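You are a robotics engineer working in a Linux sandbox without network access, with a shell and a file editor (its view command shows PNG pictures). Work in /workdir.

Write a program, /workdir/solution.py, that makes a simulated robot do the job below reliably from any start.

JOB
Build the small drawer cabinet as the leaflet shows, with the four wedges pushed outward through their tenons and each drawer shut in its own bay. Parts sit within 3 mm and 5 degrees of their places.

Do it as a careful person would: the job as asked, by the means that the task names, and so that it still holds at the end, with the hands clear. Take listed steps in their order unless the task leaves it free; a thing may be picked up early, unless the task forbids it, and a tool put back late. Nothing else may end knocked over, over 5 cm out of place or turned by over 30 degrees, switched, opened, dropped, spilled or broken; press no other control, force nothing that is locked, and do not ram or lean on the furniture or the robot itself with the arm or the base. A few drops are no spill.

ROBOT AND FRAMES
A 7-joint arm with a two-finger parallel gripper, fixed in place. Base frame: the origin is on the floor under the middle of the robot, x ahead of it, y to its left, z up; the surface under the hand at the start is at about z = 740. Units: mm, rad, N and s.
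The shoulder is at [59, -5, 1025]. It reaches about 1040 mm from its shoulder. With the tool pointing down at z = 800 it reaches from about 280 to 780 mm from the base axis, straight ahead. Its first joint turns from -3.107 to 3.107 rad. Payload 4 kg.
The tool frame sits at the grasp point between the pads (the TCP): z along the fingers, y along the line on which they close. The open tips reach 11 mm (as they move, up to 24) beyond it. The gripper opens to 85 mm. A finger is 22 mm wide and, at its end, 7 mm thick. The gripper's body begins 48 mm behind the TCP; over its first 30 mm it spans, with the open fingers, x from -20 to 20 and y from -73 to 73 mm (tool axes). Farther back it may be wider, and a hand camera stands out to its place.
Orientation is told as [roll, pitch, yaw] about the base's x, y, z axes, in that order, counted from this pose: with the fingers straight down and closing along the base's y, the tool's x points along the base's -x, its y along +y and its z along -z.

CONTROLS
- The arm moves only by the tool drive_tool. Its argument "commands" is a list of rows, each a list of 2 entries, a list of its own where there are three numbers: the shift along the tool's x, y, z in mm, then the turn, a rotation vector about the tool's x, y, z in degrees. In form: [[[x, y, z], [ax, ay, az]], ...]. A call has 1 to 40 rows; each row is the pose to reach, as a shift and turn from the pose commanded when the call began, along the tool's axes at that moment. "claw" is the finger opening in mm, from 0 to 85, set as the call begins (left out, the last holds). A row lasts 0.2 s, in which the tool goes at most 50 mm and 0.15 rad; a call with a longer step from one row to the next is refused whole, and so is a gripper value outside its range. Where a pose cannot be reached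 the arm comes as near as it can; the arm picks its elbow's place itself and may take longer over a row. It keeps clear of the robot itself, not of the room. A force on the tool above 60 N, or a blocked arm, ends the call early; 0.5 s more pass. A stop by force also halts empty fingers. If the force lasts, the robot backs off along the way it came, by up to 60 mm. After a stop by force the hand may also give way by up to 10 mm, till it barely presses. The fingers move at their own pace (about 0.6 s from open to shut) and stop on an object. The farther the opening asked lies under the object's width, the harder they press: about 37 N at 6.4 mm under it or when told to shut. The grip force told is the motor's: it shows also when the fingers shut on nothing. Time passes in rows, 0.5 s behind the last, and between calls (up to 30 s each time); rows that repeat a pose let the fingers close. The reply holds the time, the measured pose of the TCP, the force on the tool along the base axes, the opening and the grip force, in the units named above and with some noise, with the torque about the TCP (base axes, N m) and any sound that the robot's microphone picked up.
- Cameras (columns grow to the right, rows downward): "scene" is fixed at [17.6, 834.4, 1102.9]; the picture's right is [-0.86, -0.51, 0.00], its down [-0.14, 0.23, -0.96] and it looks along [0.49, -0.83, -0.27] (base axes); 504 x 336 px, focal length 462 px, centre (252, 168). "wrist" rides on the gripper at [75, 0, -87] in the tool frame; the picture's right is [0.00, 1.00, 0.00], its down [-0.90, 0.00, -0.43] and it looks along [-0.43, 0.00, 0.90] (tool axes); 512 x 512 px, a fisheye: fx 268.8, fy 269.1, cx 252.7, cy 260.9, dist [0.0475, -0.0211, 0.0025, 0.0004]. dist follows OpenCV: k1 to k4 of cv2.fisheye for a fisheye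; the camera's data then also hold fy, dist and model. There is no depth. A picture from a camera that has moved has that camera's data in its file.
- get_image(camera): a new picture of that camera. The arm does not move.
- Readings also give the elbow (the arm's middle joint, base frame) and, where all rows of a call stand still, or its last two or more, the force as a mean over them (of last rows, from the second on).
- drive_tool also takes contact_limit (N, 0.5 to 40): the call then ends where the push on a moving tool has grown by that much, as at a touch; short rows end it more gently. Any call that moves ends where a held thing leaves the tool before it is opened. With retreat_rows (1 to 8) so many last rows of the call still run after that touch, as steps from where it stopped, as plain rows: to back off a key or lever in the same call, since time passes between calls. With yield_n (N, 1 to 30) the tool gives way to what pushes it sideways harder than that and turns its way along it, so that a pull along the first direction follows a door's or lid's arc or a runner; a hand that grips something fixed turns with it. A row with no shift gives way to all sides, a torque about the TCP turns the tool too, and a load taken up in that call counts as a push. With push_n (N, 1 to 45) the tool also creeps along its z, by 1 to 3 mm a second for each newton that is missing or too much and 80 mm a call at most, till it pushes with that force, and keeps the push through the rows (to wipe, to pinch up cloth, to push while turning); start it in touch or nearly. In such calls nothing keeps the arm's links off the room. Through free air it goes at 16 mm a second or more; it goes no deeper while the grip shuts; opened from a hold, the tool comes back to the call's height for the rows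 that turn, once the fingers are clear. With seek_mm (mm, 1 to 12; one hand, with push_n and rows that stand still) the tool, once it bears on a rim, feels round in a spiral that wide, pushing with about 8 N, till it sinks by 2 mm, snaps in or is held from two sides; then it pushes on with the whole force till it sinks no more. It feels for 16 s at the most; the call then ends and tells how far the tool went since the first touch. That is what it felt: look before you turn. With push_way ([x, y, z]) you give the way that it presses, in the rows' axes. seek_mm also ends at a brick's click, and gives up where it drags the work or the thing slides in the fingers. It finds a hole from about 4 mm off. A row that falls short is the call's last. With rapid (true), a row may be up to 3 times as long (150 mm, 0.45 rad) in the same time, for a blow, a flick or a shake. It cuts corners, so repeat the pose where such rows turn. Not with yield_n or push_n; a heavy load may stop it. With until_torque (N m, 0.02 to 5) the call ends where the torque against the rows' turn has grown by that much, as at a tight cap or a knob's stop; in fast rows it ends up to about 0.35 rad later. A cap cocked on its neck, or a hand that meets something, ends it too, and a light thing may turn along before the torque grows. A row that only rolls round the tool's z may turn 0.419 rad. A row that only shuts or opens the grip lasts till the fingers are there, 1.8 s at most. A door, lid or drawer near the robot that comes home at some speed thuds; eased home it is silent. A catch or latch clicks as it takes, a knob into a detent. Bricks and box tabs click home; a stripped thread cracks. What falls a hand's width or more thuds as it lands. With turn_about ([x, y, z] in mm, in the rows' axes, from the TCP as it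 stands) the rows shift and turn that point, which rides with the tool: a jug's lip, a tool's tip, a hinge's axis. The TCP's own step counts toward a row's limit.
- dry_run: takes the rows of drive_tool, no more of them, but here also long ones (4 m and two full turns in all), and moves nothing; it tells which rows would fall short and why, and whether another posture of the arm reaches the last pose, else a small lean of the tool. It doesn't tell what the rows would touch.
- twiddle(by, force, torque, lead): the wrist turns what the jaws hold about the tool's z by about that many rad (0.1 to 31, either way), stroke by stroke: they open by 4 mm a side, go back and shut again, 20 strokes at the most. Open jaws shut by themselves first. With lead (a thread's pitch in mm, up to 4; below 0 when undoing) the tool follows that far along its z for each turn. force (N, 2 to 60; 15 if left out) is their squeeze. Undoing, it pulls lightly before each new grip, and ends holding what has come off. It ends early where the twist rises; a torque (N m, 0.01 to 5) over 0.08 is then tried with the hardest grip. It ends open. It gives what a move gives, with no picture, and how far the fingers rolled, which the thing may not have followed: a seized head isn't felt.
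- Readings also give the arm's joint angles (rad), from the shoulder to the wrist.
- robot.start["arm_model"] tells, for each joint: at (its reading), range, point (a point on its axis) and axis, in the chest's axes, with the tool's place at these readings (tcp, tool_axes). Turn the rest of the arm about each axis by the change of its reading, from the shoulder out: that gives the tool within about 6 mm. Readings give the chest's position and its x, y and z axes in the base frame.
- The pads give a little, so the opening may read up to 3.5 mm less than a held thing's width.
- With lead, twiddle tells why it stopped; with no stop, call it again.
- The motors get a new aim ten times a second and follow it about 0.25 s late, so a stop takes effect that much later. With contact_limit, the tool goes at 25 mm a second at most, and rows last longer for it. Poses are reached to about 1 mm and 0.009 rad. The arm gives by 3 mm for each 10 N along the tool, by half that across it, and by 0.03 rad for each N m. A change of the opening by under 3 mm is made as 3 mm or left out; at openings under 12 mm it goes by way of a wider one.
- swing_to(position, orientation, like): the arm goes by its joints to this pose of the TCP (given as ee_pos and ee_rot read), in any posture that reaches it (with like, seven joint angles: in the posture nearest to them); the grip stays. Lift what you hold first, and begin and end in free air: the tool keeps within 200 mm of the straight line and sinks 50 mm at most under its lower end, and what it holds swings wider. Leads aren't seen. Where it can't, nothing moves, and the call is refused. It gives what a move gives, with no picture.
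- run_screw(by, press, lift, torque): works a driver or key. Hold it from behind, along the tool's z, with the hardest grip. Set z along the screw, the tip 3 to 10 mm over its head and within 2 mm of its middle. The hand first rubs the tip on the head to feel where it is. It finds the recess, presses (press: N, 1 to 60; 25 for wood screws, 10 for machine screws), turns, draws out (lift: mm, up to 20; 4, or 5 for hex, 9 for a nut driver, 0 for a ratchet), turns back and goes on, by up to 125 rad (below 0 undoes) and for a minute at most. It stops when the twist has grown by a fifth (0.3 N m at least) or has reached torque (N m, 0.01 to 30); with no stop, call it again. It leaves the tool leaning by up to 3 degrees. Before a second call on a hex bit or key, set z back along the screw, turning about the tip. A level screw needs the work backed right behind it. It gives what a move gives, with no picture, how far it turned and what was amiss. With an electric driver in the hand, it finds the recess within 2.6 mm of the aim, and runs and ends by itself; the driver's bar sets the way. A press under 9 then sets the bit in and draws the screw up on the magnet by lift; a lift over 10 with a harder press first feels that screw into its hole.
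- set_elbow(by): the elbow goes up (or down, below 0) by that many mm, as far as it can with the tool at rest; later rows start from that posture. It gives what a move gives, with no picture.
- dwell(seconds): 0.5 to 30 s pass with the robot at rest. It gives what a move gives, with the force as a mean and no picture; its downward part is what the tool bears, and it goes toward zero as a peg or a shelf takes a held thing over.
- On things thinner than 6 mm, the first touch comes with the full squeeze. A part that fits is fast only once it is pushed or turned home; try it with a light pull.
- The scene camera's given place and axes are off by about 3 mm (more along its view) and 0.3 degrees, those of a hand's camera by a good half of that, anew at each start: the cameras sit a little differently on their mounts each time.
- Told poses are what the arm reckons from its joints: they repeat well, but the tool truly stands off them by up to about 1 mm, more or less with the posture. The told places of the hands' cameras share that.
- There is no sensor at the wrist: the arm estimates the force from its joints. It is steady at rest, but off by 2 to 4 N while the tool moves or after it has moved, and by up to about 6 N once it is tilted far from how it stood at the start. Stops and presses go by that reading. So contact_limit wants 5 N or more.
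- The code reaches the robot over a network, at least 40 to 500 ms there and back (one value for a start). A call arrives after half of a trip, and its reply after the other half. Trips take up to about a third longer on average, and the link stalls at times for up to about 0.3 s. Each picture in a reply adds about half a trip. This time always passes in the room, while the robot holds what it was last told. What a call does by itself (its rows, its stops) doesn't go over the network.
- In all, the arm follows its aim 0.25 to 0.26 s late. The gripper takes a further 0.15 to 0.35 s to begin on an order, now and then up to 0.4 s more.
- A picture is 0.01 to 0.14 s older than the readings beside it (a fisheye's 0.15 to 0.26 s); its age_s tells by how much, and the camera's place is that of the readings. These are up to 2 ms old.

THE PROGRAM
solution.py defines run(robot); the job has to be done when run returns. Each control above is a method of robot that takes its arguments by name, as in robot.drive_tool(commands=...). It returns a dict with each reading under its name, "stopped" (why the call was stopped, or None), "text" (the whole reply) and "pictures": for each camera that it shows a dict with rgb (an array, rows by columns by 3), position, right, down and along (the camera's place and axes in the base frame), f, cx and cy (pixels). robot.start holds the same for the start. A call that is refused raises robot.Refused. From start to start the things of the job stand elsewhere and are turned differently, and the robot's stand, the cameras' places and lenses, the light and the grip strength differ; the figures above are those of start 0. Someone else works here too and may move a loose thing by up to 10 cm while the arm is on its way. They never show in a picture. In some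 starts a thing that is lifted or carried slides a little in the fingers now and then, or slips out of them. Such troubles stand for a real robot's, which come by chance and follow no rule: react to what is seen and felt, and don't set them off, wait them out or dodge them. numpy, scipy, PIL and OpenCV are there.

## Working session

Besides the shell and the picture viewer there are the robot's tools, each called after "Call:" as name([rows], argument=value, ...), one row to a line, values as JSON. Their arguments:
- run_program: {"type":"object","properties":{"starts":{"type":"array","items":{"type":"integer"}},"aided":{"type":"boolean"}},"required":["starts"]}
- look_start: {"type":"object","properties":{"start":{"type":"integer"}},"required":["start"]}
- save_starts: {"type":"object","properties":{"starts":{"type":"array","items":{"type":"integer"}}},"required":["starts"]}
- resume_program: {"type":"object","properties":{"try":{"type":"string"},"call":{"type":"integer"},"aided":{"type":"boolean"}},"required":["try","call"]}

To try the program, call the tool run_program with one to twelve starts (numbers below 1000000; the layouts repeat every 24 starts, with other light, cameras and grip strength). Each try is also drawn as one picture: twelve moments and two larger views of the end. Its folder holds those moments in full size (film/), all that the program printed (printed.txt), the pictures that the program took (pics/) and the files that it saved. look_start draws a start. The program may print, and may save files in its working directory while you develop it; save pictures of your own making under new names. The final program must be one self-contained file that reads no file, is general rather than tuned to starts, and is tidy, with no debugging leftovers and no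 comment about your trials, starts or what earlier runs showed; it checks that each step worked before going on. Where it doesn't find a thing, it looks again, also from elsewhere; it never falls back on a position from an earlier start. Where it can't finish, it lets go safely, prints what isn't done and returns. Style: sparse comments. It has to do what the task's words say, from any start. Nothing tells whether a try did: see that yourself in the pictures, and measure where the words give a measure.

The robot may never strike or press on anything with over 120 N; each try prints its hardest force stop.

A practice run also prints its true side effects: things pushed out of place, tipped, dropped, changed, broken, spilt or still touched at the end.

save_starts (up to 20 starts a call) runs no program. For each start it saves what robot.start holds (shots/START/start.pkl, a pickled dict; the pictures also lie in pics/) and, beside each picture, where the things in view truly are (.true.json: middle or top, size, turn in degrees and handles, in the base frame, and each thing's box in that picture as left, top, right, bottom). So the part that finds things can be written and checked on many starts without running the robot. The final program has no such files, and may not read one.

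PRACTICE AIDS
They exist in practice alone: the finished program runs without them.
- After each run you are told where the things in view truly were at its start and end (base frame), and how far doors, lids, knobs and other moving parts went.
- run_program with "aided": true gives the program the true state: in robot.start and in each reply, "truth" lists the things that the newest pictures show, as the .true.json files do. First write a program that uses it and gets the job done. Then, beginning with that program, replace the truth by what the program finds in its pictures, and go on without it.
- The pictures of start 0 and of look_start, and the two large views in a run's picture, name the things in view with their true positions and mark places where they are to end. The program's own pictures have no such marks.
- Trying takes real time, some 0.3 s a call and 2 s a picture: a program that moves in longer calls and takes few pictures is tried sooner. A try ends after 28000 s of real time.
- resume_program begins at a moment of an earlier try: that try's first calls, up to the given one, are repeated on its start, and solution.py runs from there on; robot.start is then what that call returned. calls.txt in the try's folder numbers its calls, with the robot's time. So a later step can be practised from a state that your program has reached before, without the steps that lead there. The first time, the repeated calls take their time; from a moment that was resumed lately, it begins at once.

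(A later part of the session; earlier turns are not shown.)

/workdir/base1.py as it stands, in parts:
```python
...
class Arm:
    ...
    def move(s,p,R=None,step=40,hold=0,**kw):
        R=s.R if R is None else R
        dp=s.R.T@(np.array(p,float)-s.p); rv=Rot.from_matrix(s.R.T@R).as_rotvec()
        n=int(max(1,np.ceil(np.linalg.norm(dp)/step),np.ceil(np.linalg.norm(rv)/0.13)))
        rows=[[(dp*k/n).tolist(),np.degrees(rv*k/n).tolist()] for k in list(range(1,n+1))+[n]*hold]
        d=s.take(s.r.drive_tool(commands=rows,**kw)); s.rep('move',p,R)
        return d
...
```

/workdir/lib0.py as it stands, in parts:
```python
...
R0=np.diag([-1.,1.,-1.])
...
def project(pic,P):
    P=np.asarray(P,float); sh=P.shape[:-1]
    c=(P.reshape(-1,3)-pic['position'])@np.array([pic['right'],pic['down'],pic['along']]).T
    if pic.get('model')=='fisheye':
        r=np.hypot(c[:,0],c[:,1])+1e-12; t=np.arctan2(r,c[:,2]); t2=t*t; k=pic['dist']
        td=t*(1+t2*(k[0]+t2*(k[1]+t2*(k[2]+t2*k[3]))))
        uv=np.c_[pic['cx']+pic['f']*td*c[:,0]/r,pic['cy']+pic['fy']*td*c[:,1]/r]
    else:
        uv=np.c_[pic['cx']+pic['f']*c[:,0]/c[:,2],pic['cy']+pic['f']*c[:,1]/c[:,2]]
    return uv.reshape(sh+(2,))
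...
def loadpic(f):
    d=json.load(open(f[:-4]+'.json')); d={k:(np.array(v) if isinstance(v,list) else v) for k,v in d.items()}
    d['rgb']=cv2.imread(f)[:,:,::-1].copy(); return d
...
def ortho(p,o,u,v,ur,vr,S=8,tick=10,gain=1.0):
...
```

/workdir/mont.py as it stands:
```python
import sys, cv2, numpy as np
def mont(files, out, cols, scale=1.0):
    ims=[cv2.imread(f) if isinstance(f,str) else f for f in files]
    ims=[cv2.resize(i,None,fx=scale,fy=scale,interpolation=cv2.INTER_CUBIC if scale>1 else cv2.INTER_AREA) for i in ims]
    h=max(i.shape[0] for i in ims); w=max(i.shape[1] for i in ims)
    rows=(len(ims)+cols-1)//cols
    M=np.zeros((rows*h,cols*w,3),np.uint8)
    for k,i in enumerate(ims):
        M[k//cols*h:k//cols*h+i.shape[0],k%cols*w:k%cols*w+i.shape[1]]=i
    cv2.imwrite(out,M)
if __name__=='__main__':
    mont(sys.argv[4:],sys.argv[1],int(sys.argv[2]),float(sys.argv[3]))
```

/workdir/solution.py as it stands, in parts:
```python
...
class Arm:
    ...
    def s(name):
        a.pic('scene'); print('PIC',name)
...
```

View /workdir/tmp/a.png

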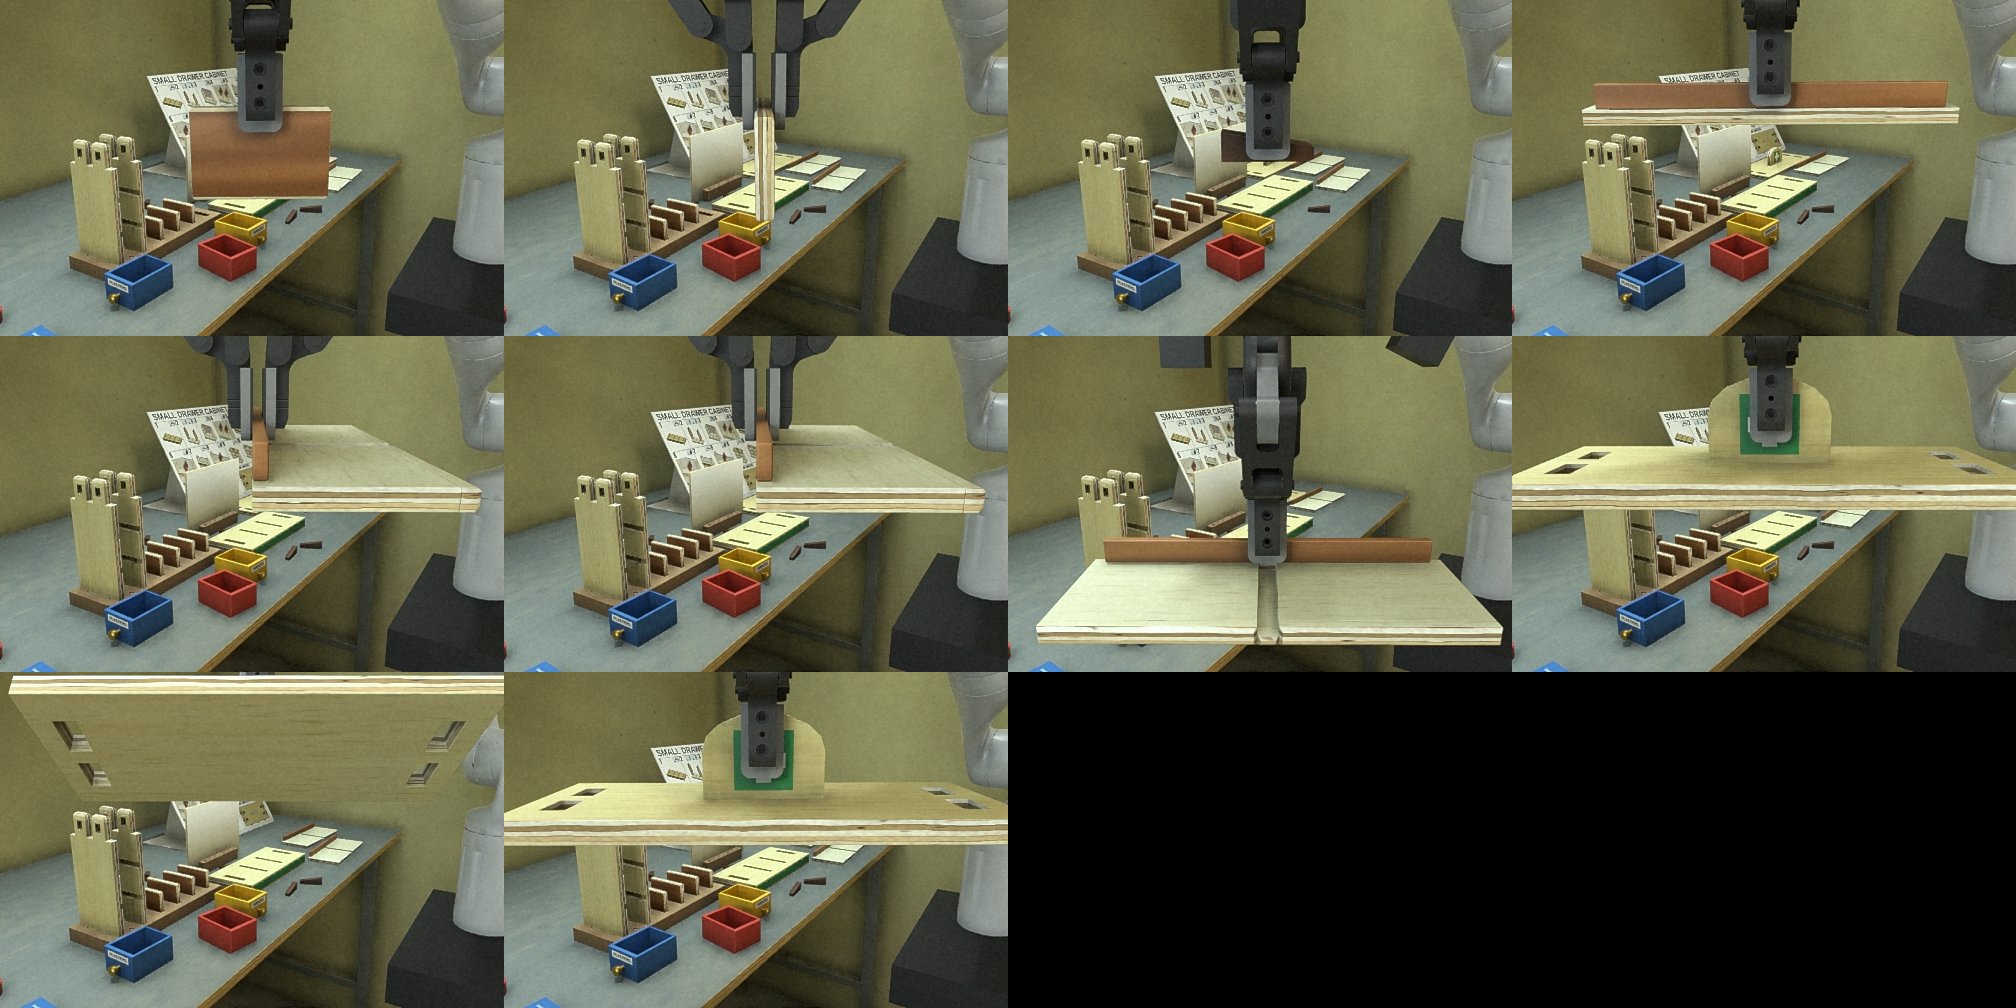

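View /workdir/tmp/b.png

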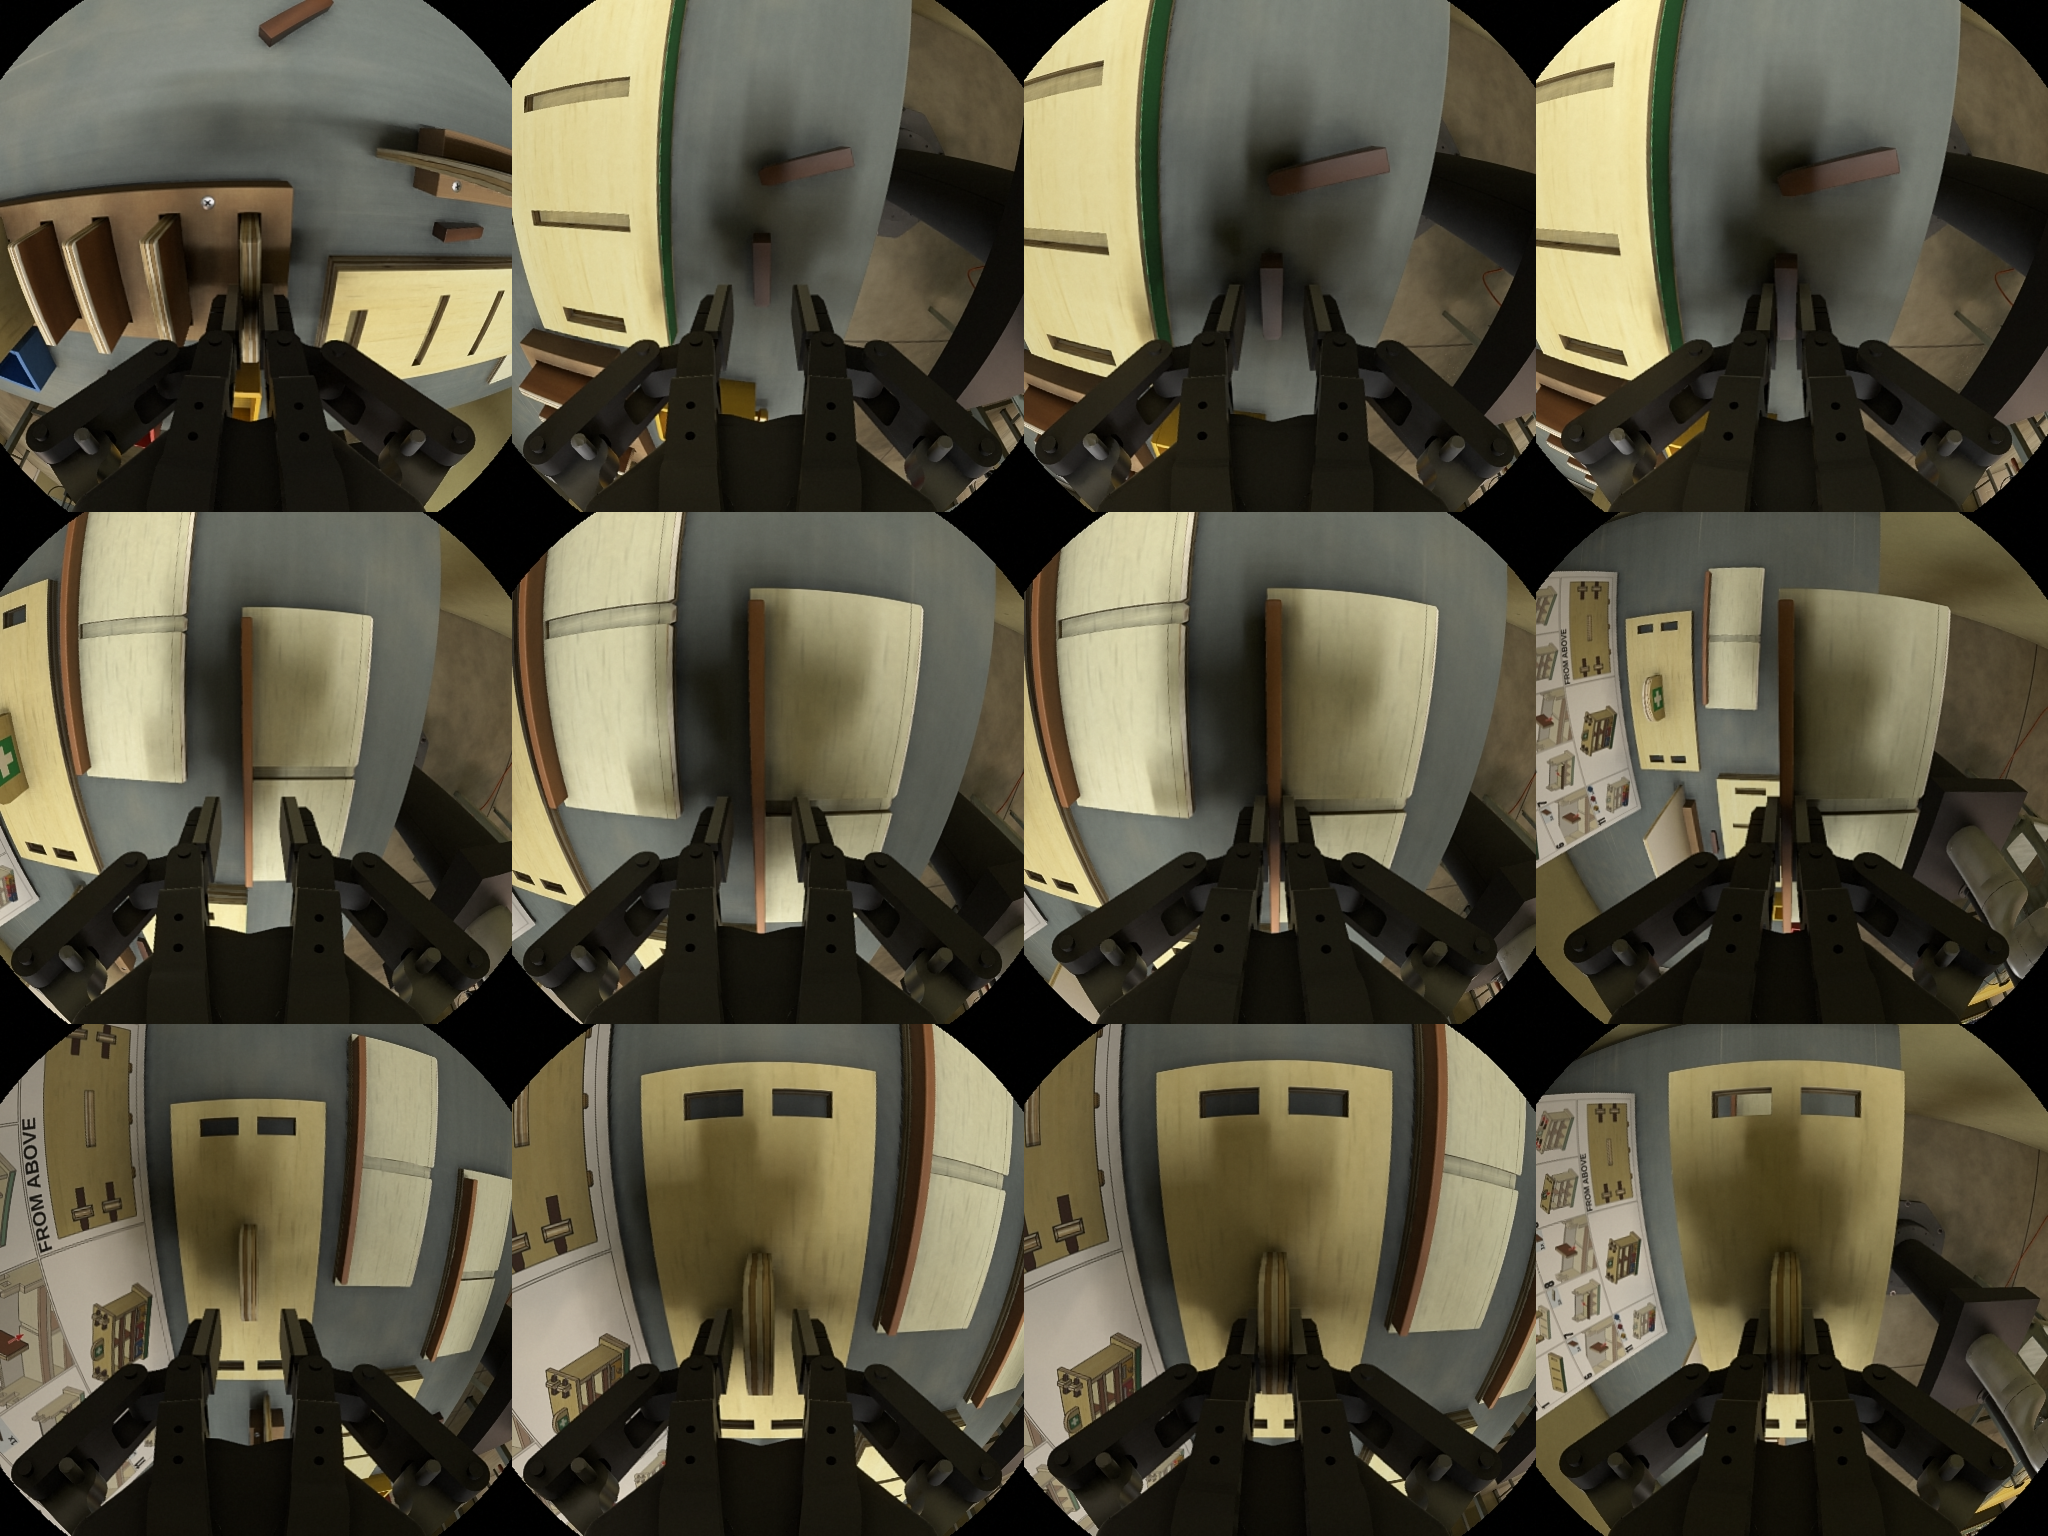

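```bash
cd /workdir; cat > tmp/v.py <<'E'
import sys; sys.path.insert(0,'.')
from lib0 import *
from mont import mont
L=lambda n,c='scene',r='008': loadpic('runs/%s_start0/pics/%03d_%s.png'%(r,n,c))
def R(y): return Rot.from_euler('z',y,degrees=True).as_matrix()@R0
Y=-59.2
def face(p,C,y,h,ur,vr,S=7,g=1.2):
    r=R(Y+y); s=np.sign(r[:,1]@(p['position']-C)); return ortho(p,C+r[:,1]*h*s,r[:,0],r[:,2],ur,vr,S,gain=g)
def edge(p,C,y,h,ur,vr,S=7):
    r=R(Y+y); s=np.sign(r[:,0]@(p['position']-C)); return ortho(p,C+r[:,0]*h*s,r[:,1],r[:,2],ur,vr,S,gain=1.2)
D=np.array([140,628,1080.]); E=np.array([150,612,1090.])
r1=np.hstack([face(L(14),D,270,4.5,(-50,45),(0,70)),edge(L(17),D,360,36,(-20,15),(0,70)),face(L(37),D-[0,0,15],270,5,(-40,35),(-10,60),g=2),face(L(89),E,270,6,(-45,35),(-20,50))])
r2=np.hstack([face(L(58),E,270,3,(-115,110),(0,40)),edge(L(104,r='006'),np.array([159.5,595.6,1109.6]),180,103,(-30,30),(50,90))])
r3=np.hstack([edge(L(61),E,180,103.5,(-85,15),(0,40),14),face(L(101,r='006'),np.array([216.7,525.1,1105.7]),105.6,3,(70,112.5),(110,150),14)])
W=max(r.shape[1] for r in (r1,r2,r3))
cv2.imwrite('tmp/a.png',np.vstack([np.pad(r,((0,0),(0,W-r.shape[1]),(0,0))) for r in (r1,r2,r3)]))
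E
python3 tmp/v.py
```

```text
(no output)
```

View /workdir/tmp/a.png

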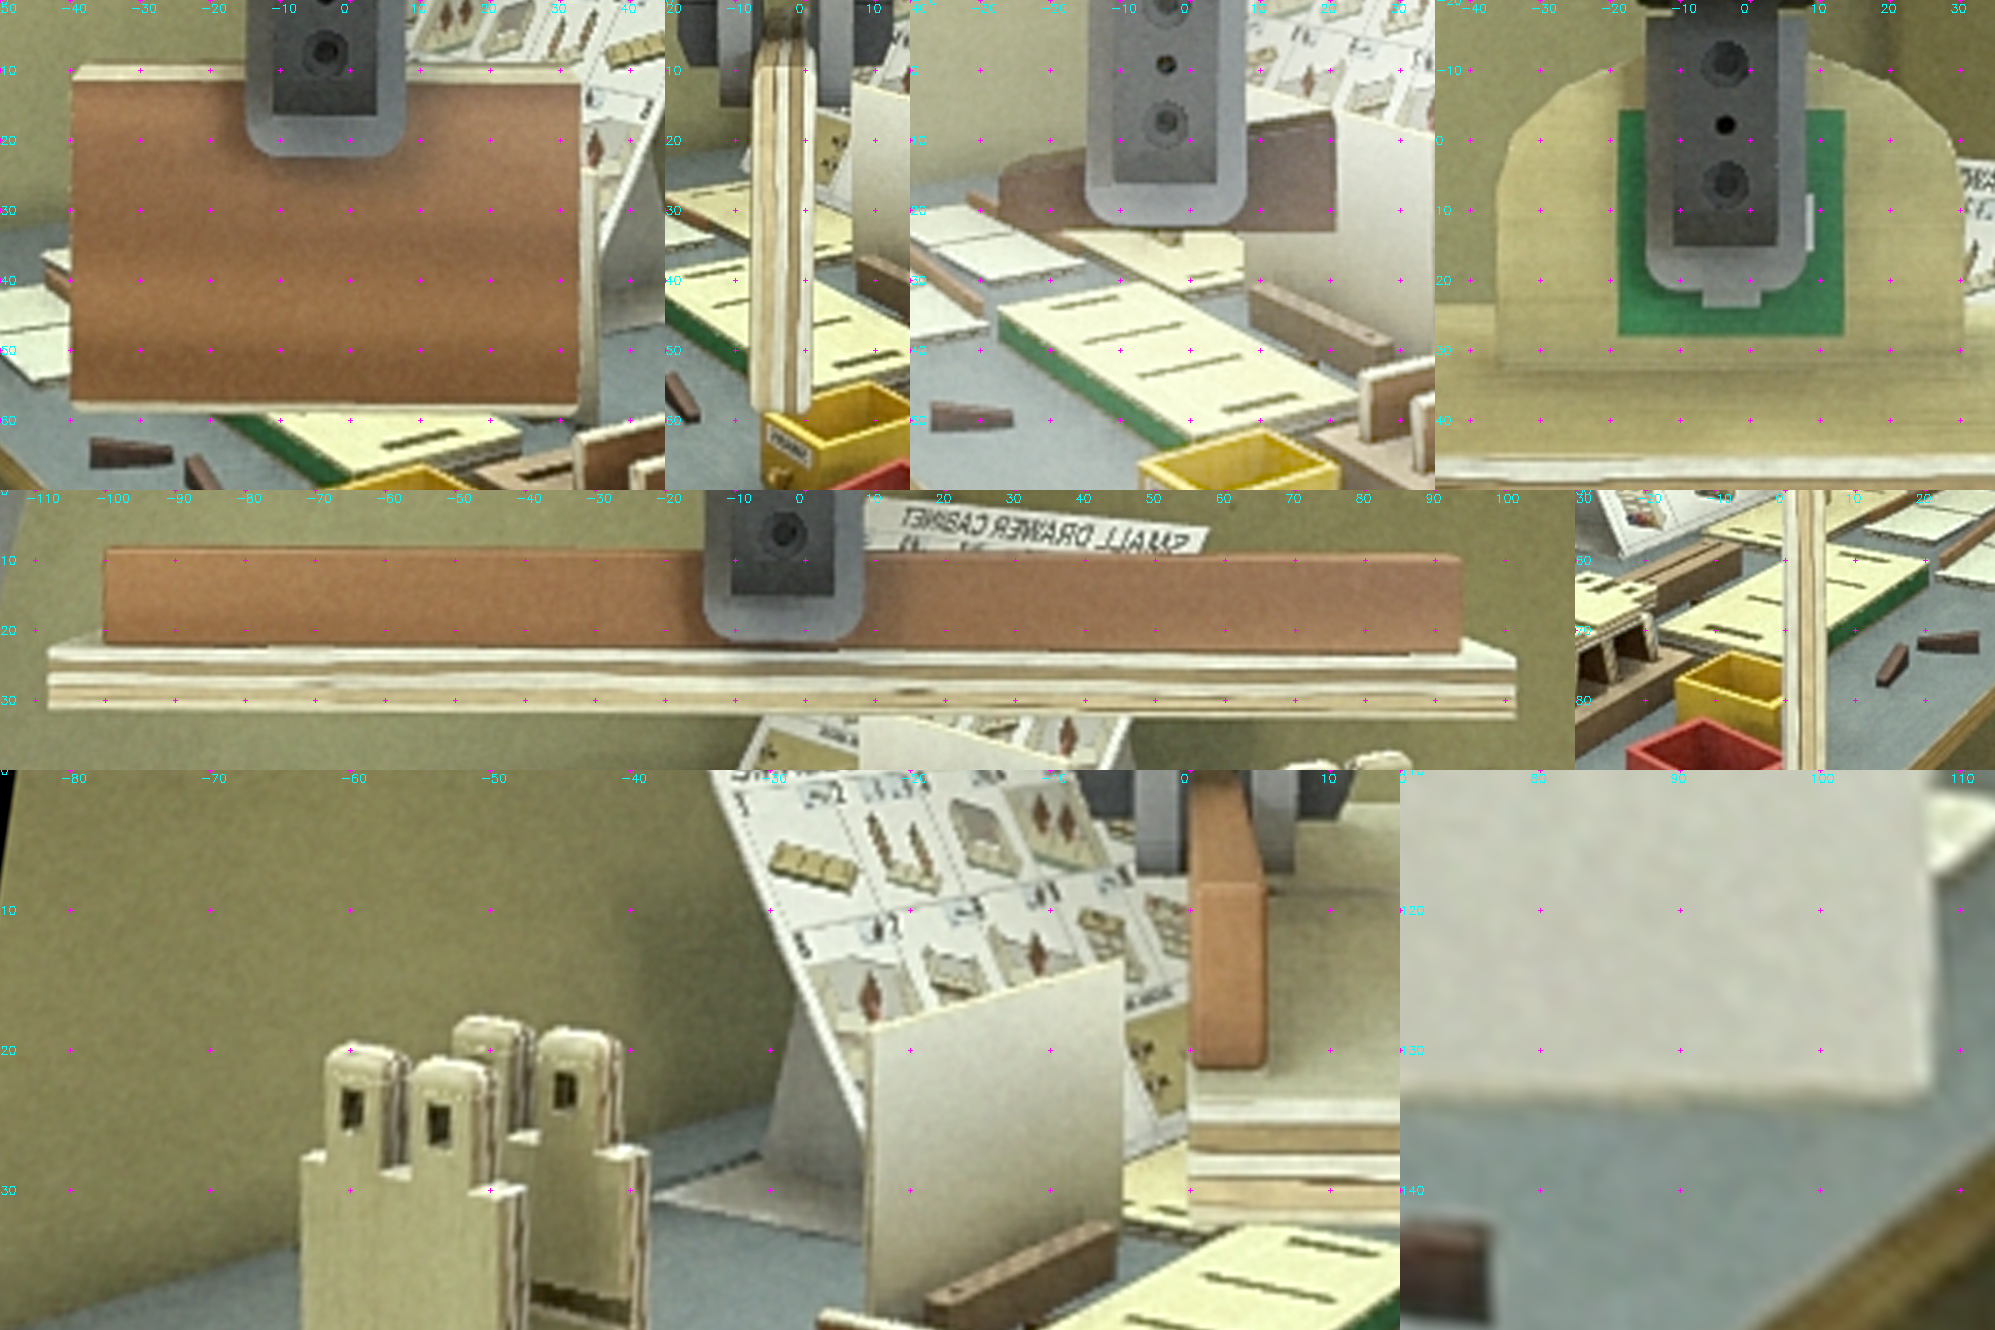

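```bash
mkdir -p /workdir/src; cd /workdir; cat > src/a_geom.py <<'E'
"""Builds the small drawer cabinet: plinth, sides, back, dividers, shelves, top, wedges, drawers."""
import itertools

import cv2
import numpy as np
from scipy.spatial.transform import Rotation

TABLE = 740.0
X, Y, Z = np.eye(3)
DOWN = np.diag([1.0, -1.0, -1.0])
READ_ZERO = np.diag([-1.0, 1.0, -1.0])


# ---------------------------------------------------------------- geometry

def spin(vector):
    return Rotation.from_rotvec(vector).as_matrix()


def frame(pos=(0, 0, 0), yaw=0.0, rot=None):
    T = np.eye(4)
    T[:3, :3] = spin(Z * np.radians(yaw)) if rot is None else rot
    T[:3, 3] = pos
    return T


def inv(T):
    return frame(-T[:3, :3].T @ T[:3, 3], rot=T[:3, :3].T)


def apply(T, points):
    return np.asarray(points, float) @ T[:3, :3].T + T[:3, 3]


def shifted(T, shift):
    return frame(T[:3, 3] + shift, rot=T[:3, :3])


def nudged(T, step, pivot=(0, 0, 0)):
    """T moved by a shift and a rotation vector along its own axes, about a point of its own."""
    R = spin(step[3:6])
    return T @ frame(np.add(step[:3], pivot) - R @ pivot, rot=R)


def yaw_of(T):
    return np.degrees(np.arctan2(T[1, 0], T[0, 0]))


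def lean_of(T):
    return np.degrees(np.arccos(np.clip(T[2, 2], -1, 1)))


def apart(A, B, point=(0, 0, 0)):
    turn = Rotation.from_matrix(A[:3, :3].T @ B[:3, :3]).magnitude()
    return np.linalg.norm(apply(A, point) - apply(B, point)), np.degrees(turn)


def unit(v):
    return v / (np.linalg.norm(v, axis=-1, keepdims=True) + 1e-12)


def wrap(a):
    return (a + np.pi) % (2 * np.pi) - np.pi


def grid(*axes):
    return np.stack(np.meshgrid(*axes, indexing='ij'), -1).reshape(-1, len(axes)).astype(float)


def span(lo, hi, step):
    return np.linspace(lo, hi, int(np.ceil((hi - lo) / step - 1e-6)) + 1)


class Boxes:
    """Oriented boxes, each given as (frame, (x0, x1, y0, y1, z0, z1))."""

    def __init__(self, items):
        limits = np.array([b for _, b in items], float).reshape(-1, 3, 2)
        frames = np.array([T for T, _ in items]).reshape(-1, 4, 4)
        self.axes = frames[:, :3, :3]
        self.half = (limits[:, :, 1] - limits[:, :, 0]) / 2
        self.mid = np.einsum('nij,nj->ni', self.axes, limits.mean(2)) + frames[:, :3, 3]

    def local(self, points, pick=slice(None)):
        return (points[None] - self.mid[pick, None]) @ self.axes[pick]

    def distance(self, points, pick=slice(None)):
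        q = np.abs(self.local(points, pick)) - self.half[pick, None]
        return np.sqrt((np.maximum(q, 0) ** 2).sum(-1)) + np.minimum(q.max(-1), 0)

    def clearance(self, balls, enough=30.0):
        """The smallest gap to balls given as rows of x, y, z, radius."""
        best = enough
        for chunk in np.array_split(balls, max(1, len(balls) // 300)):
            mid = chunk[:, :3].mean(0)
            reach = (np.linalg.norm(chunk[:, :3] - mid, axis=1) + chunk[:, 3]).max()
            pick = self.distance(mid[None])[:, 0] < reach + best
            if pick.any():
                best = min(best, (self.distance(chunk[:, :3], pick) - chunk[:, 3]).min())
        return best

    def hide(self, eye, points, grow=-0.25):
        """Which points can't be seen from the eye."""
        if not len(self.mid) or not len(points):
            return np.zeros(len(points), bool)
        origin = self.local(eye[None])
        way = self.local(points) - origin + 1e-9
        half = self.half[:, None] + grow
        a, b = (-half - origin) / way, (half - origin) / way
        enter, leave = np.minimum(a, b).max(-1), np.maximum(a, b).min(-1)
        return ((enter < leave) & (enter < 1) & (leave > 0)).any(0)


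# ---------------------------------------------------------------- the gripper

def finger_joints(gap):
    """In the tool's y, z: the pivots and ends of one finger's links, and how far its tip reaches."""
    a = np.arcsin((gap / 2 - 5.5) / 57)
    pivot, crank = np.array([12.7, -77.5]), np.array([30.6, -84.0])
    knuckle = pivot + 57 * np.array([np.sin(a), np.cos(a)])
    outer = crank + 32.5 * np.array([np.cos(0.5 - a), np.sin(0.5 - a)])
    return pivot, knuckle, knuckle + (19.5, -5), outer, crank, knuckle[1] + 45


def tip_reach(gap):
    return finger_joints(gap)[-1]


def finger_links(gap):
    """Bars of one finger: two ends in y, z, half the thickness and half the width."""
    pivot, knuckle, heel, outer, crank, tip = finger_joints(gap)
    face = gap / 2
    return [((face + 3.25, tip - 3.25), (face + 3.25, tip - 34), 3.25, 11),
            ((face + 9.5, tip - 10), (face + 9.5, tip - 42), 3.5, 7.5),
            (knuckle, pivot, 6.5, 19), (knuckle, heel, 6.5, 14), (heel, outer, 7, 14), (outer, crank, 8, 8)]


def gripper_balls(gap):
    balls = []
    for a, b, r, width in finger_links(gap):
        steps = span(0, 1, 1.7 * r / np.linalg.norm(np.subtract(b, a)))
        for t, x in grid(steps, span(r - width, width - r, 1.9 * r)):
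            y, z = np.add(a, t * np.subtract(b, a))
            balls += [(x, y, z, r), (x, -y, z, r)]
    balls += [(x, y, -62, 11) for x in (-8, 8) for y in (-12, 0, 12)]
    balls += [(0, y, -85, 20) for y in (-23, 0, 23)]
    balls += [(26 * np.cos(a), 26 * np.sin(a), -115, 14) for a in np.arange(10) * np.pi / 5]
    balls += [(0, 0, -z, 42) for z in range(140, 330, 25)]
    balls += [(-45, y, -z, 12) for y in (-9, 9) for z in (94, 107, 120)]
    balls += [(x, y, z, 10) for x, z in ((74, -102), (87, -97), (80, -114), (93, -109)) for y in (-6, 6)]
    balls += [(55, 0, -120, 11)] + [(x, y, -150, 21) for x in (52, 80) for y in (-27, 0, 27)]
    return np.array(balls, float)


# ---------------------------------------------------------------- the parts

class Shape:
    """Solid boxes and sampled edges. A pale edge is brighter on its face's side."""

    def __init__(self, *boxes, step=4.0):
        self.boxes, self.step, self.samples = list(boxes), step, np.zeros((0, 13))
        self.limits = np.array(boxes, float).reshape(-1, 3, 2)
        self.lo, self.hi = self.limits[:, :, 0].min(0), self.limits[:, :, 1].max(0)
        self.middle = (self.lo + self.hi) / 2

    def edge(self, a, b, normal, pale=False):
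        """Seen from outside, the face lies to the left of the way from a to b."""
        a, b = np.array(a, float), np.array(b, float)
        length = np.linalg.norm(b - a)
        count = max(2, round(length / self.step))
        along = unit(b - a)
        rest = np.r_[along, np.cross(along, normal), normal, pale]
        ends = min(1.5, length / 4) / length
        rows = [np.r_[a + t * (b - a), rest] for t in np.linspace(ends, 1 - ends, count)]
        self.samples = np.vstack([self.samples, rows])

    def face(self, points, normal, pale=False, hole=False, skip=()):
        points = np.array(points, float)
        following = np.roll(points, -1, 0)
        forward = (np.cross(points, following).sum(0) @ normal > 0) != hole
        for k, (a, b) in enumerate(zip(points, following)):
            if k not in skip:
                self.edge(*((a, b) if forward else (b, a)), normal, pale)

    def flat(self, x0, x1, y0, y1, z, **how):
        self.face([(x0, y0, z), (x1, y0, z), (x1, y1, z), (x0, y1, z)], Z, **how)

    def balls(self):
        balls = []
        for limits in self.limits:
            r = min(6.0, np.ptp(limits, axis=1).min() / 2)
            centres = grid(*[span(lo + r, hi - r, 14) for lo, hi in limits])
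            balls.append(np.c_[centres, np.full(len(centres), r)])
        return np.vstack(balls)


def plinth_shape():
    s = Shape((-125, 125, -55, 55, 0, 24))
    s.flat(-125, 125, -55, 55, 24, pale=True)
    for k in (-1, 1):
        s.flat(105 * k - 6.4, 105 * k + 6.4, -25.4, 25.4, 24, pale=True, hole=True)
        s.flat(34.5 * k - 4.9, 34.5 * k + 4.9, -39.4, 33.4, 24, pale=True, hole=True)
    return s


def top_shape():
    s = Shape((-125, 125, -55, 55, 0, 12), (-33, 33, -6, 6, 12, 42), (-20, 20, -6, 6, 42, 57))
    s.flat(-125, 125, -55, 55, 12, pale=True)
    for x, y in grid((-105, 105), (-20, 20)):
        s.flat(x - 6.4, x + 6.4, y - 13.4, y + 13.4, 12, pale=True, hole=True)
    return s
E
cat > src/b_see.py <<'E'


# ---------------------------------------------------------------- pictures

class View:
    """A picture of the hand camera. mount corrects the camera's told place."""

    def __init__(self, picture, tool, gap, mount):
        self.lens = picture['f'], picture['fy'], picture['cx'], picture['cy'], np.asarray(picture['dist'])
        axes = np.array([picture[k] for k in ('right', 'down', 'along')], float).T
        self.told = frame(picture['position'], rot=Rotation.from_matrix(axes).as_matrix())
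        self.tool, self.gap, self.mount = tool, gap, mount
        self.rgb = np.asarray(picture['rgb'], np.float32)
        r, g, b = cv2.split(cv2.GaussianBlur(self.rgb, (0, 0), 0.6))
        self.tones = cv2.merge([(r + g + b) / 3, r - g, (r + g) / 2 - b])
        self.open = self.unmasked()

    @property
    def camera(self):
        return self.told @ self.mount

    @property
    def eye(self):
        return self.camera[:3, 3]

    def project(self, points):
        fx, fy, cx, cy, k = self.lens
        c = apply(inv(self.camera), points)
        r = np.hypot(c[..., 0], c[..., 1]) + 1e-9
        t = np.minimum(np.arctan2(r, c[..., 2]), 1.5)
        t2 = t * t
        scale = t * (1 + t2 * (k[0] + t2 * (k[1] + t2 * (k[2] + t2 * k[3])))) / r
        return np.stack([cx + fx * scale * c[..., 0], cy + fy * scale * c[..., 1]], -1)

    def unmasked(self):
        """The pixels that neither the lens's rim nor the gripper covers."""
        mask = np.zeros(self.rgb.shape[:2], np.uint8)
        cv2.circle(mask, (round(self.lens[2]), round(self.lens[3])), 292, 1, -1)
        mask[:3], mask[-3:], mask[:, :3], mask[:, -3:] = 0, 0, 0, 0
        solids = [[(x, y, z) for x in (-20, 20) for y, z in ((-22, -50), (22, -50), (-45, -85), (45, -85))]]
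        for a, b, r, width in finger_links(min(self.gap, 85)):
            along = unit(np.subtract(b, a)) * r
            across = np.array([along[1], -along[0]])
            ends = [end + k * across for end in (a - along, b + along) for k in (-1, 1)]
            solids += [[(x, side * y, z) for x in (-width, width) for y, z in ends] for side in (-1, 1)]
        for corners in np.array(solids, float):
            points = np.vstack([corners, (corners[:, None] + corners).reshape(-1, 3) / 2])
            hull = cv2.convexHull(self.project(apply(self.tool, points)).round().astype(np.int32))
            cv2.fillConvexPoly(mask, hull, 0)
        return cv2.erode(mask, np.ones((7, 7), np.uint8))

    def sample(self, image, uv, smooth=True):
        flat = np.asarray(uv, np.float32).reshape(-1, 2)
        padded = np.vstack([flat, np.zeros((-len(flat) % 512, 2), np.float32)]).reshape(-1, 512, 2)
        out = cv2.remap(image, padded, None, cv2.INTER_LINEAR if smooth else cv2.INTER_NEAREST)
        return out.reshape(-1, *image.shape[2:])[:len(flat)].reshape(*uv.shape[:-1], *image.shape[2:])

    def sees(self, points, solids):
        seen = self.sample(self.open, self.project(points), False) > 0
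        seen[seen] = ~solids.hide(self.eye, points[seen])
        return seen


class Edges:
    """The edge strength across each visible edge sample of a shape, within reach pixels."""
    STEP = 0.5

    def __init__(self, view, shape, T, others, reach):
        self.view, s = view, shape.samples
        points = apply(T, s[:, :3])
        along, out, normal = (s[:, k:k + 3] @ T[:3, :3].T for k in (3, 6, 9))
        facing = (unit(view.eye - points) * normal).sum(1) > 0.06
        solids = Boxes([(T, b) for b in shape.boxes] + others)
        self.index = np.flatnonzero(facing)
        if len(self.index):
            self.index = self.index[view.sees(points[facing] + 0.1 * normal[facing], solids)]
        self.count = len(self.index)
        if not self.count:
            return
        self.points, along, out = points[self.index], along[self.index], out[self.index]
        self.uv = view.project(self.points)
        lens = np.stack([view.project(self.points + 0.1 * e) - self.uv for e in np.eye(3)], -1) * 10
        tangent = unit(np.einsum('nij,nj->ni', lens, along))
        across = tangent[:, ::-1] * (1, -1)
        across *= np.sign(np.einsum('ni,nij,nj->n', across, lens, out))[:, None]
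        self.across, self.pull = across, np.einsum('ni,nij->nj', across, lens)
        self.offsets = np.arange(-reach, reach + 0.01, self.STEP)
        wide = np.arange(-reach - 0.5, reach + 0.51, self.STEP)
        uv = self.uv[:, None] + wide[:, None] * across[:, None]
        tones = sum(view.sample(view.tones, uv + k * tangent[:, None]) for k in (-1.3, 0, 1.3)) / 3
        fall = tones[:, :-2] - tones[:, 2:]
        pale = s[self.index, 12:13] > 0
        strength = np.where(pale, fall[..., 0] + 0.5 * fall[..., 2],
                            np.sqrt((fall ** 2) @ (1.0, 2.0, 1.5)))
        self.strength = np.maximum(strength, 0) * view.sample(view.open, uv[:, 1:-1], False)
        self.level = 1.5 + 0.04 * tones[:, 1:-1, 0]

    def peaks(self):
        """For each offset: how much it counts as an edge, and the exact offset of that edge."""
        g = self.strength
        left, right = np.roll(g, 1, 1), np.roll(g, -1, 1)
        peak = (g >= left) & (g > right)
        peak[:, [0, -1]] = False
        exact = self.offsets + self.STEP * np.clip((right - left) / (2 * (2 * g - left - right) + 1e-6), -1, 1)
        nearby = cv2.dilate(g.astype(np.float32), np.ones((1, 11), np.uint8))
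        return peak * g ** 2 / (g ** 2 + self.level ** 2) * g / (nearby + 1e-6), exact

    def match(self, width):
        """The offset to the likeliest edge of each sample, and its weight."""
        worth, exact = self.peaks()
        worth = worth * np.exp(-0.5 * (exact / width) ** 2)
        best, rows = worth.argmax(1), np.arange(self.count)
        return exact[rows, best], worth[rows, best]

    def jacobian(self, T, pivot):
        arm = self.points - apply(T, pivot)
        return np.hstack([self.pull @ T[:3, :3], np.cross(arm, self.pull) @ T[:3, :3]])


def spread(x=0.0, y=0.0, z=0.0, rx=0.0, ry=0.0, rz=0.0):
    """How far a pose may be off along and about its own axes, in mm and degrees."""
    return np.r_[x, y, z, np.radians([rx, ry, rz])]


def edges_in(views, shape, T, others, reach):
    return [e for e in (Edges(v, shape, T, others, reach) for v in views) if e.count]


def search(views, shape, T, limits, others, pivot):
    """The best poses on a grid over the three loosest ways to move."""
    size = np.r_[1, 1, 1, np.full(3, np.linalg.norm(shape.hi - shape.lo) / 2)]
    loose = np.argsort(-limits * size)[:3]
    found = edges_in(views, shape, T, others, 2)
    if not found:
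        return []
    J = np.vstack([e.jacobian(T, pivot) for e in found])[:, loose]
    pixels = np.percentile(np.abs(J), 90, axis=0) * limits[loose]
    steps = grid(*[np.linspace(-1, 1, 2 * int(np.clip(np.ceil(p / 1.5), 1, 9)) + 1) for p in pixels])
    steps *= limits[loose]
    reach = int(np.clip(pixels.sum(), 4, 40))
    worth = np.vstack([e.peaks()[0] for e in edges_in(views, shape, T, others, reach)]).astype(np.float32)
    blur = max(2.0, pixels.max() / 5)
    worth = np.minimum(cv2.GaussianBlur(worth, (0, 1), blur) * blur * 2.5, 1)
    rows = np.arange(0, len(J), max(1, len(J) // 250))
    at = np.clip(np.rint((steps @ J[rows].T + reach) / Edges.STEP).astype(int), 0, worth.shape[1] - 1)
    score, poses = worth[rows, at].mean(1), []
    for _ in range(2):
        best = steps[score.argmax()]
        step = np.zeros(6)
        step[loose] = best
        poses.append(nudged(T, step, pivot))
        score[np.sqrt((((steps - best) @ J[rows].T) ** 2).mean(1)) < 3] = -1
    return poses


class Fit:
    """A shape's pose, refined until its edges lie on those in the pictures."""

    def __init__(self, views, shape, T, limits, others=(), pivot=None, coarse=True):
        self.views, self.shape, self.others, self.limits = views, shape, list(others), limits
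        self.pivot = shape.middle if pivot is None else np.array(pivot, float)
        self.prior = T
        starts = [T] + (search(views, shape, T, limits, self.others, self.pivot) if coarse else [])
        self.score, self.count, self.T, self.doubt = max((self.refine(s) for s in starts), key=lambda r: r[0])

    def refine(self, T):
        free = self.limits > 0
        stiff = 4 / self.limits[free] ** 2
        for width in (2.5, 1.8, 1.2, 0.9, 0.7):
            found = edges_in(self.views, self.shape, T, self.others, 6 if width > 1.5 else 4)
            if sum(e.count for e in found) < 8:
                return 0.0, 0, T, self.limits
            J = np.vstack([e.jacobian(T, self.pivot) for e in found])[:, free]
            offset, worth = np.hstack([e.match(width) for e in found])
            back = inv(T) @ self.prior
            home = np.r_[apply(back, self.pivot) - self.pivot, Rotation.from_matrix(back[:3, :3]).as_rotvec()]
            normal = J.T @ (J * worth[:, None]) + np.diag(stiff)
            step = np.zeros(6)
            step[free] = np.linalg.solve(normal, J.T @ (offset * worth) + stiff * home[free])
            T = nudged(T, step, self.pivot)
        doubt = np.zeros(6)
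        doubt[free] = np.sqrt(np.diag(np.linalg.inv(normal)))
        return worth.mean(), len(worth), T, doubt


def calibrate(views, shape, T, others):
    """Corrects the camera's mount, which the views share, from a flat part seen from several sides."""
    mount, total = views[0].mount, np.zeros(10)
    stiff = 1 / np.r_[50, 50, 0.7, 1, 2, 2, 3, 0.004, 0.004, 0.004] ** 2
    for width in (7, 5, 4, 3, 2, 1.5, 1, 1, 0.8):
        found = edges_in(views, shape, T, others, 12 if width > 2 else 5)
        J = np.vstack([np.hstack([e.jacobian(T, shape.middle)[:, [0, 1, 2, 5]],
                                  -e.jacobian(e.view.camera, (0, 0, 0))]) for e in found])
        offset, worth = np.hstack([e.match(width) for e in found])
        weight = worth * 0.2
        step = np.linalg.solve(J.T @ (J * weight[:, None]) + np.diag(stiff), J.T @ (offset * weight) - stiff * total)
        total += step
        T = nudged(T, np.r_[step[:3], 0, 0, step[3]], shape.middle)
        mount[:] = nudged(mount, step[4:])
    return T, min(e.match(1.0)[1].mean() for e in found)
E
cat > dev.py <<'E'
import glob, json, os, pickle, sys, time
src=''.join(open(f).read() for f in sorted(glob.glob('/workdir/src/*.py')))
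exec(compile(src,'src','exec'),globals())
np.set_printoptions(precision=2,suppress=True,linewidth=170)
from mont import mont
from lib0 import loadpic
CAM=frame((75,0,-87),rot=np.array([[0,1,0],[-0.9015,0,-0.4328],[-0.4328,0,0.9015]]).T)
def oldview(f,gap,mount):
    p=loadpic(f); ax=np.array([p[k] for k in('right','down','along')]).T
    return View(p,frame(p['position'],rot=ax)@inv(CAM),gap,mount)
def draw(v,items,scale=2,crop=None,others=(),gain=1.0):
    rgb=255*(v.rgb/255)**(1/gain)
    im=cv2.resize(np.clip(rgb,0,255).astype(np.uint8)[:,:,::-1],None,fx=scale,fy=scale,interpolation=cv2.INTER_CUBIC).copy()
    cs,_=cv2.findContours(v.open,cv2.RETR_LIST,cv2.CHAIN_APPROX_NONE)
    cv2.drawContours(im,[c*scale for c in cs],-1,(255,0,0),1)
    alluv=[]
    for shape,T in items:
        e=Edges(v,shape,T,list(others),4)
        if not e.count: continue
        o,w=e.match(1.0); alluv.append(e.uv)
        for uv,ww in zip(e.uv,w):
            cv2.circle(im,tuple(((uv+0.5)*scale-0.5).round().astype(int).tolist()),1,(0,255,0) if ww>0.4 else (0,0,255),-1)
    if crop and alluv:
        u=np.vstack(alluv); c=(u.min(0)+u.max(0))/2; c=np.clip(c,crop/2,512-crop/2); x0,y0=((c-crop/2)*scale).astype(int)
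        im=im[y0:y0+crop*scale,x0:x0+crop*scale]
    return im
def pose(T): return np.r_[T[:3,3],np.degrees(Rotation.from_matrix(T[:3,:3]).as_euler('xyz'))]
E
cat > tmp/t1.py <<'E'
import sys; sys.path.insert(0,'.')
from dev import *
mount=np.eye(4)
V={n:oldview('runs/005_start0/pics/%03d_wrist.png'%n,85,mount) for n in (40,43,47,50,54,34,62,118,122,3)}
P=plinth_shape(); T=frame((522,-30,740),-90)
t=time.time()
T,q=calibrate(list(V.values()),P,T,[]); print(pose(T),q,pose(mount),time.time()-t)
for n,v in V.items():
    t=time.time(); f=Fit([v],P,T,spread(5,5,1,0,0,3)); print(n,pose(f.T),round(f.score,2),f.count,f.doubt*1,round(time.time()-t,2))
np.save('tmp/mount0.npy',mount)
# per-edge residual in mm
S=P.samples; res={}
for v in V.values():
    f=Fit([v],P,T,spread(1,1,1,0,0,1),coarse=False)
    e=Edges(v,P,f.T,[],4); o,w=e.match(1.0); out=S[e.index,6:9]@f.T[:3,:3].T
    for i,oo,ww,g in zip(e.index,o,w,(e.pull*out).sum(1)):
        ax=int(abs(S[i,7])>0.5); key=(ax,round(S[i,ax],1),int(S[i,6+ax]))
        if ww>0.4: res.setdefault(key,[]).append((oo/g,oo))
for k in sorted(res): print(k,len(res[k]),np.mean(res[k],0),np.std(res[k],0))
mont([draw(V[n],[(P,T)],1) for n in (40,54,122)],'tmp/a.png',3)
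E
python3 tmp/t1.py
```

```text
[521.99 -29.89 739.27   0.     0.   -89.99] 0.9294470346132719 [ 1.22  0.15 -2.51 -0.13  0.05 -0.05] 0.13651704788208008
40 [522.16 -30.   738.93   0.     0.   -90.  ] 0.94 324 [0.08 0.09 0.17 0.   0.   0.  ] 0.03
43 [521.95 -29.89 739.2    0.     0.   -90.  ] 0.93 242 [0.07 0.08 0.12 0.   0.   0.  ] 0.03
47 [522.01 -29.91 739.49   0.     0.   -89.97] 0.94 290 [0.06 0.06 0.09 0.   0.   0.  ] 0.05
50 [521.94 -29.69 739.15   0.     0.   -89.98] 0.93 271 [0.07 0.08 0.13 0.   0.   0.  ] 0.03
54 [522.2  -29.89 739.31   0.     0.   -90.08] 0.92 263 [0.09 0.22 0.1  0.   0.   0.  ] 0.03
34 [522.16 -30.13 739.49   0.     0.   -89.96] 0.95 103 [0.29 0.27 0.24 0.   0.   0.  ] 0.02
62 [522.   -30.02 738.83   0.     0.   -90.02] 0.94 196 [0.17 0.15 0.23 0.   0.   0.  ] 0.02
118 [521.73 -29.93 739.1    0.     0.   -89.96] 0.95 324 [0.07 0.08 0.18 0.   0.   0.  ] 0.03
122 [521.99 -30.17 739.47   0.     0.   -90.12] 0.93 310 [0.22 0.18 0.28 0.   0.   0.  ] 0.02
3 [522.03 -30.17 739.08   0.     0.   -90.08] 0.94 232 [0.26 0.16 0.31 0.   0.   0.  ] 0.02
(0, np.float64(-125.0), 0) 180 [0.06 0.01] [0.19 0.16]
(0, np.float64(-111.4), 0) 85 [0.09 0.01] [0.33 0.17]
(0, np.float64(-98.6), 0) 90 [0.15 0.09] [0.31 0.17]
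(0, np.float64(-39.4), 0) 162 [ 0.   -0.02] [0.2  0.18]
(0, np.float64(-29.6), 0) 159 [-0.01 -0.04] [0.2  0.19]
(0, np.float64(29.6), 0) 158 [-0.04 -0.05] [0.21 0.19]
(0, np.float64(39.4), 0) 146 [-0.14 -0.15] [0.29 0.23]
(0, np.float64(98.6), 0) 107 [ 0.01 -0.  ] [0.16 0.16]
(0, np.float64(111.4), 0) 107 [0.03 0.02] [0.2  0.21]
(0, np.float64(125.0), 0) 227 [-0.03 -0.02] [0.18 0.16]
(1, np.float64(-55.0), 0) 521 [0.01 0.01] [0.15 0.16]
(1, np.float64(-39.4), 0) 35 [0.47 0.54] [0.19 0.25]
(1, np.float64(-25.4), 0) 42 [0.03 0.02] [0.17 0.17]
(1, np.float64(25.4), 0) 46 [0.08 0.07] [0.22 0.2 ]
(1, np.float64(33.4), 0) 32 [-0.51 -0.48] [0.24 0.27]
(1, np.float64(55.0), 0) 453 [ 0.01 -0.02] [0.33 0.19]
```

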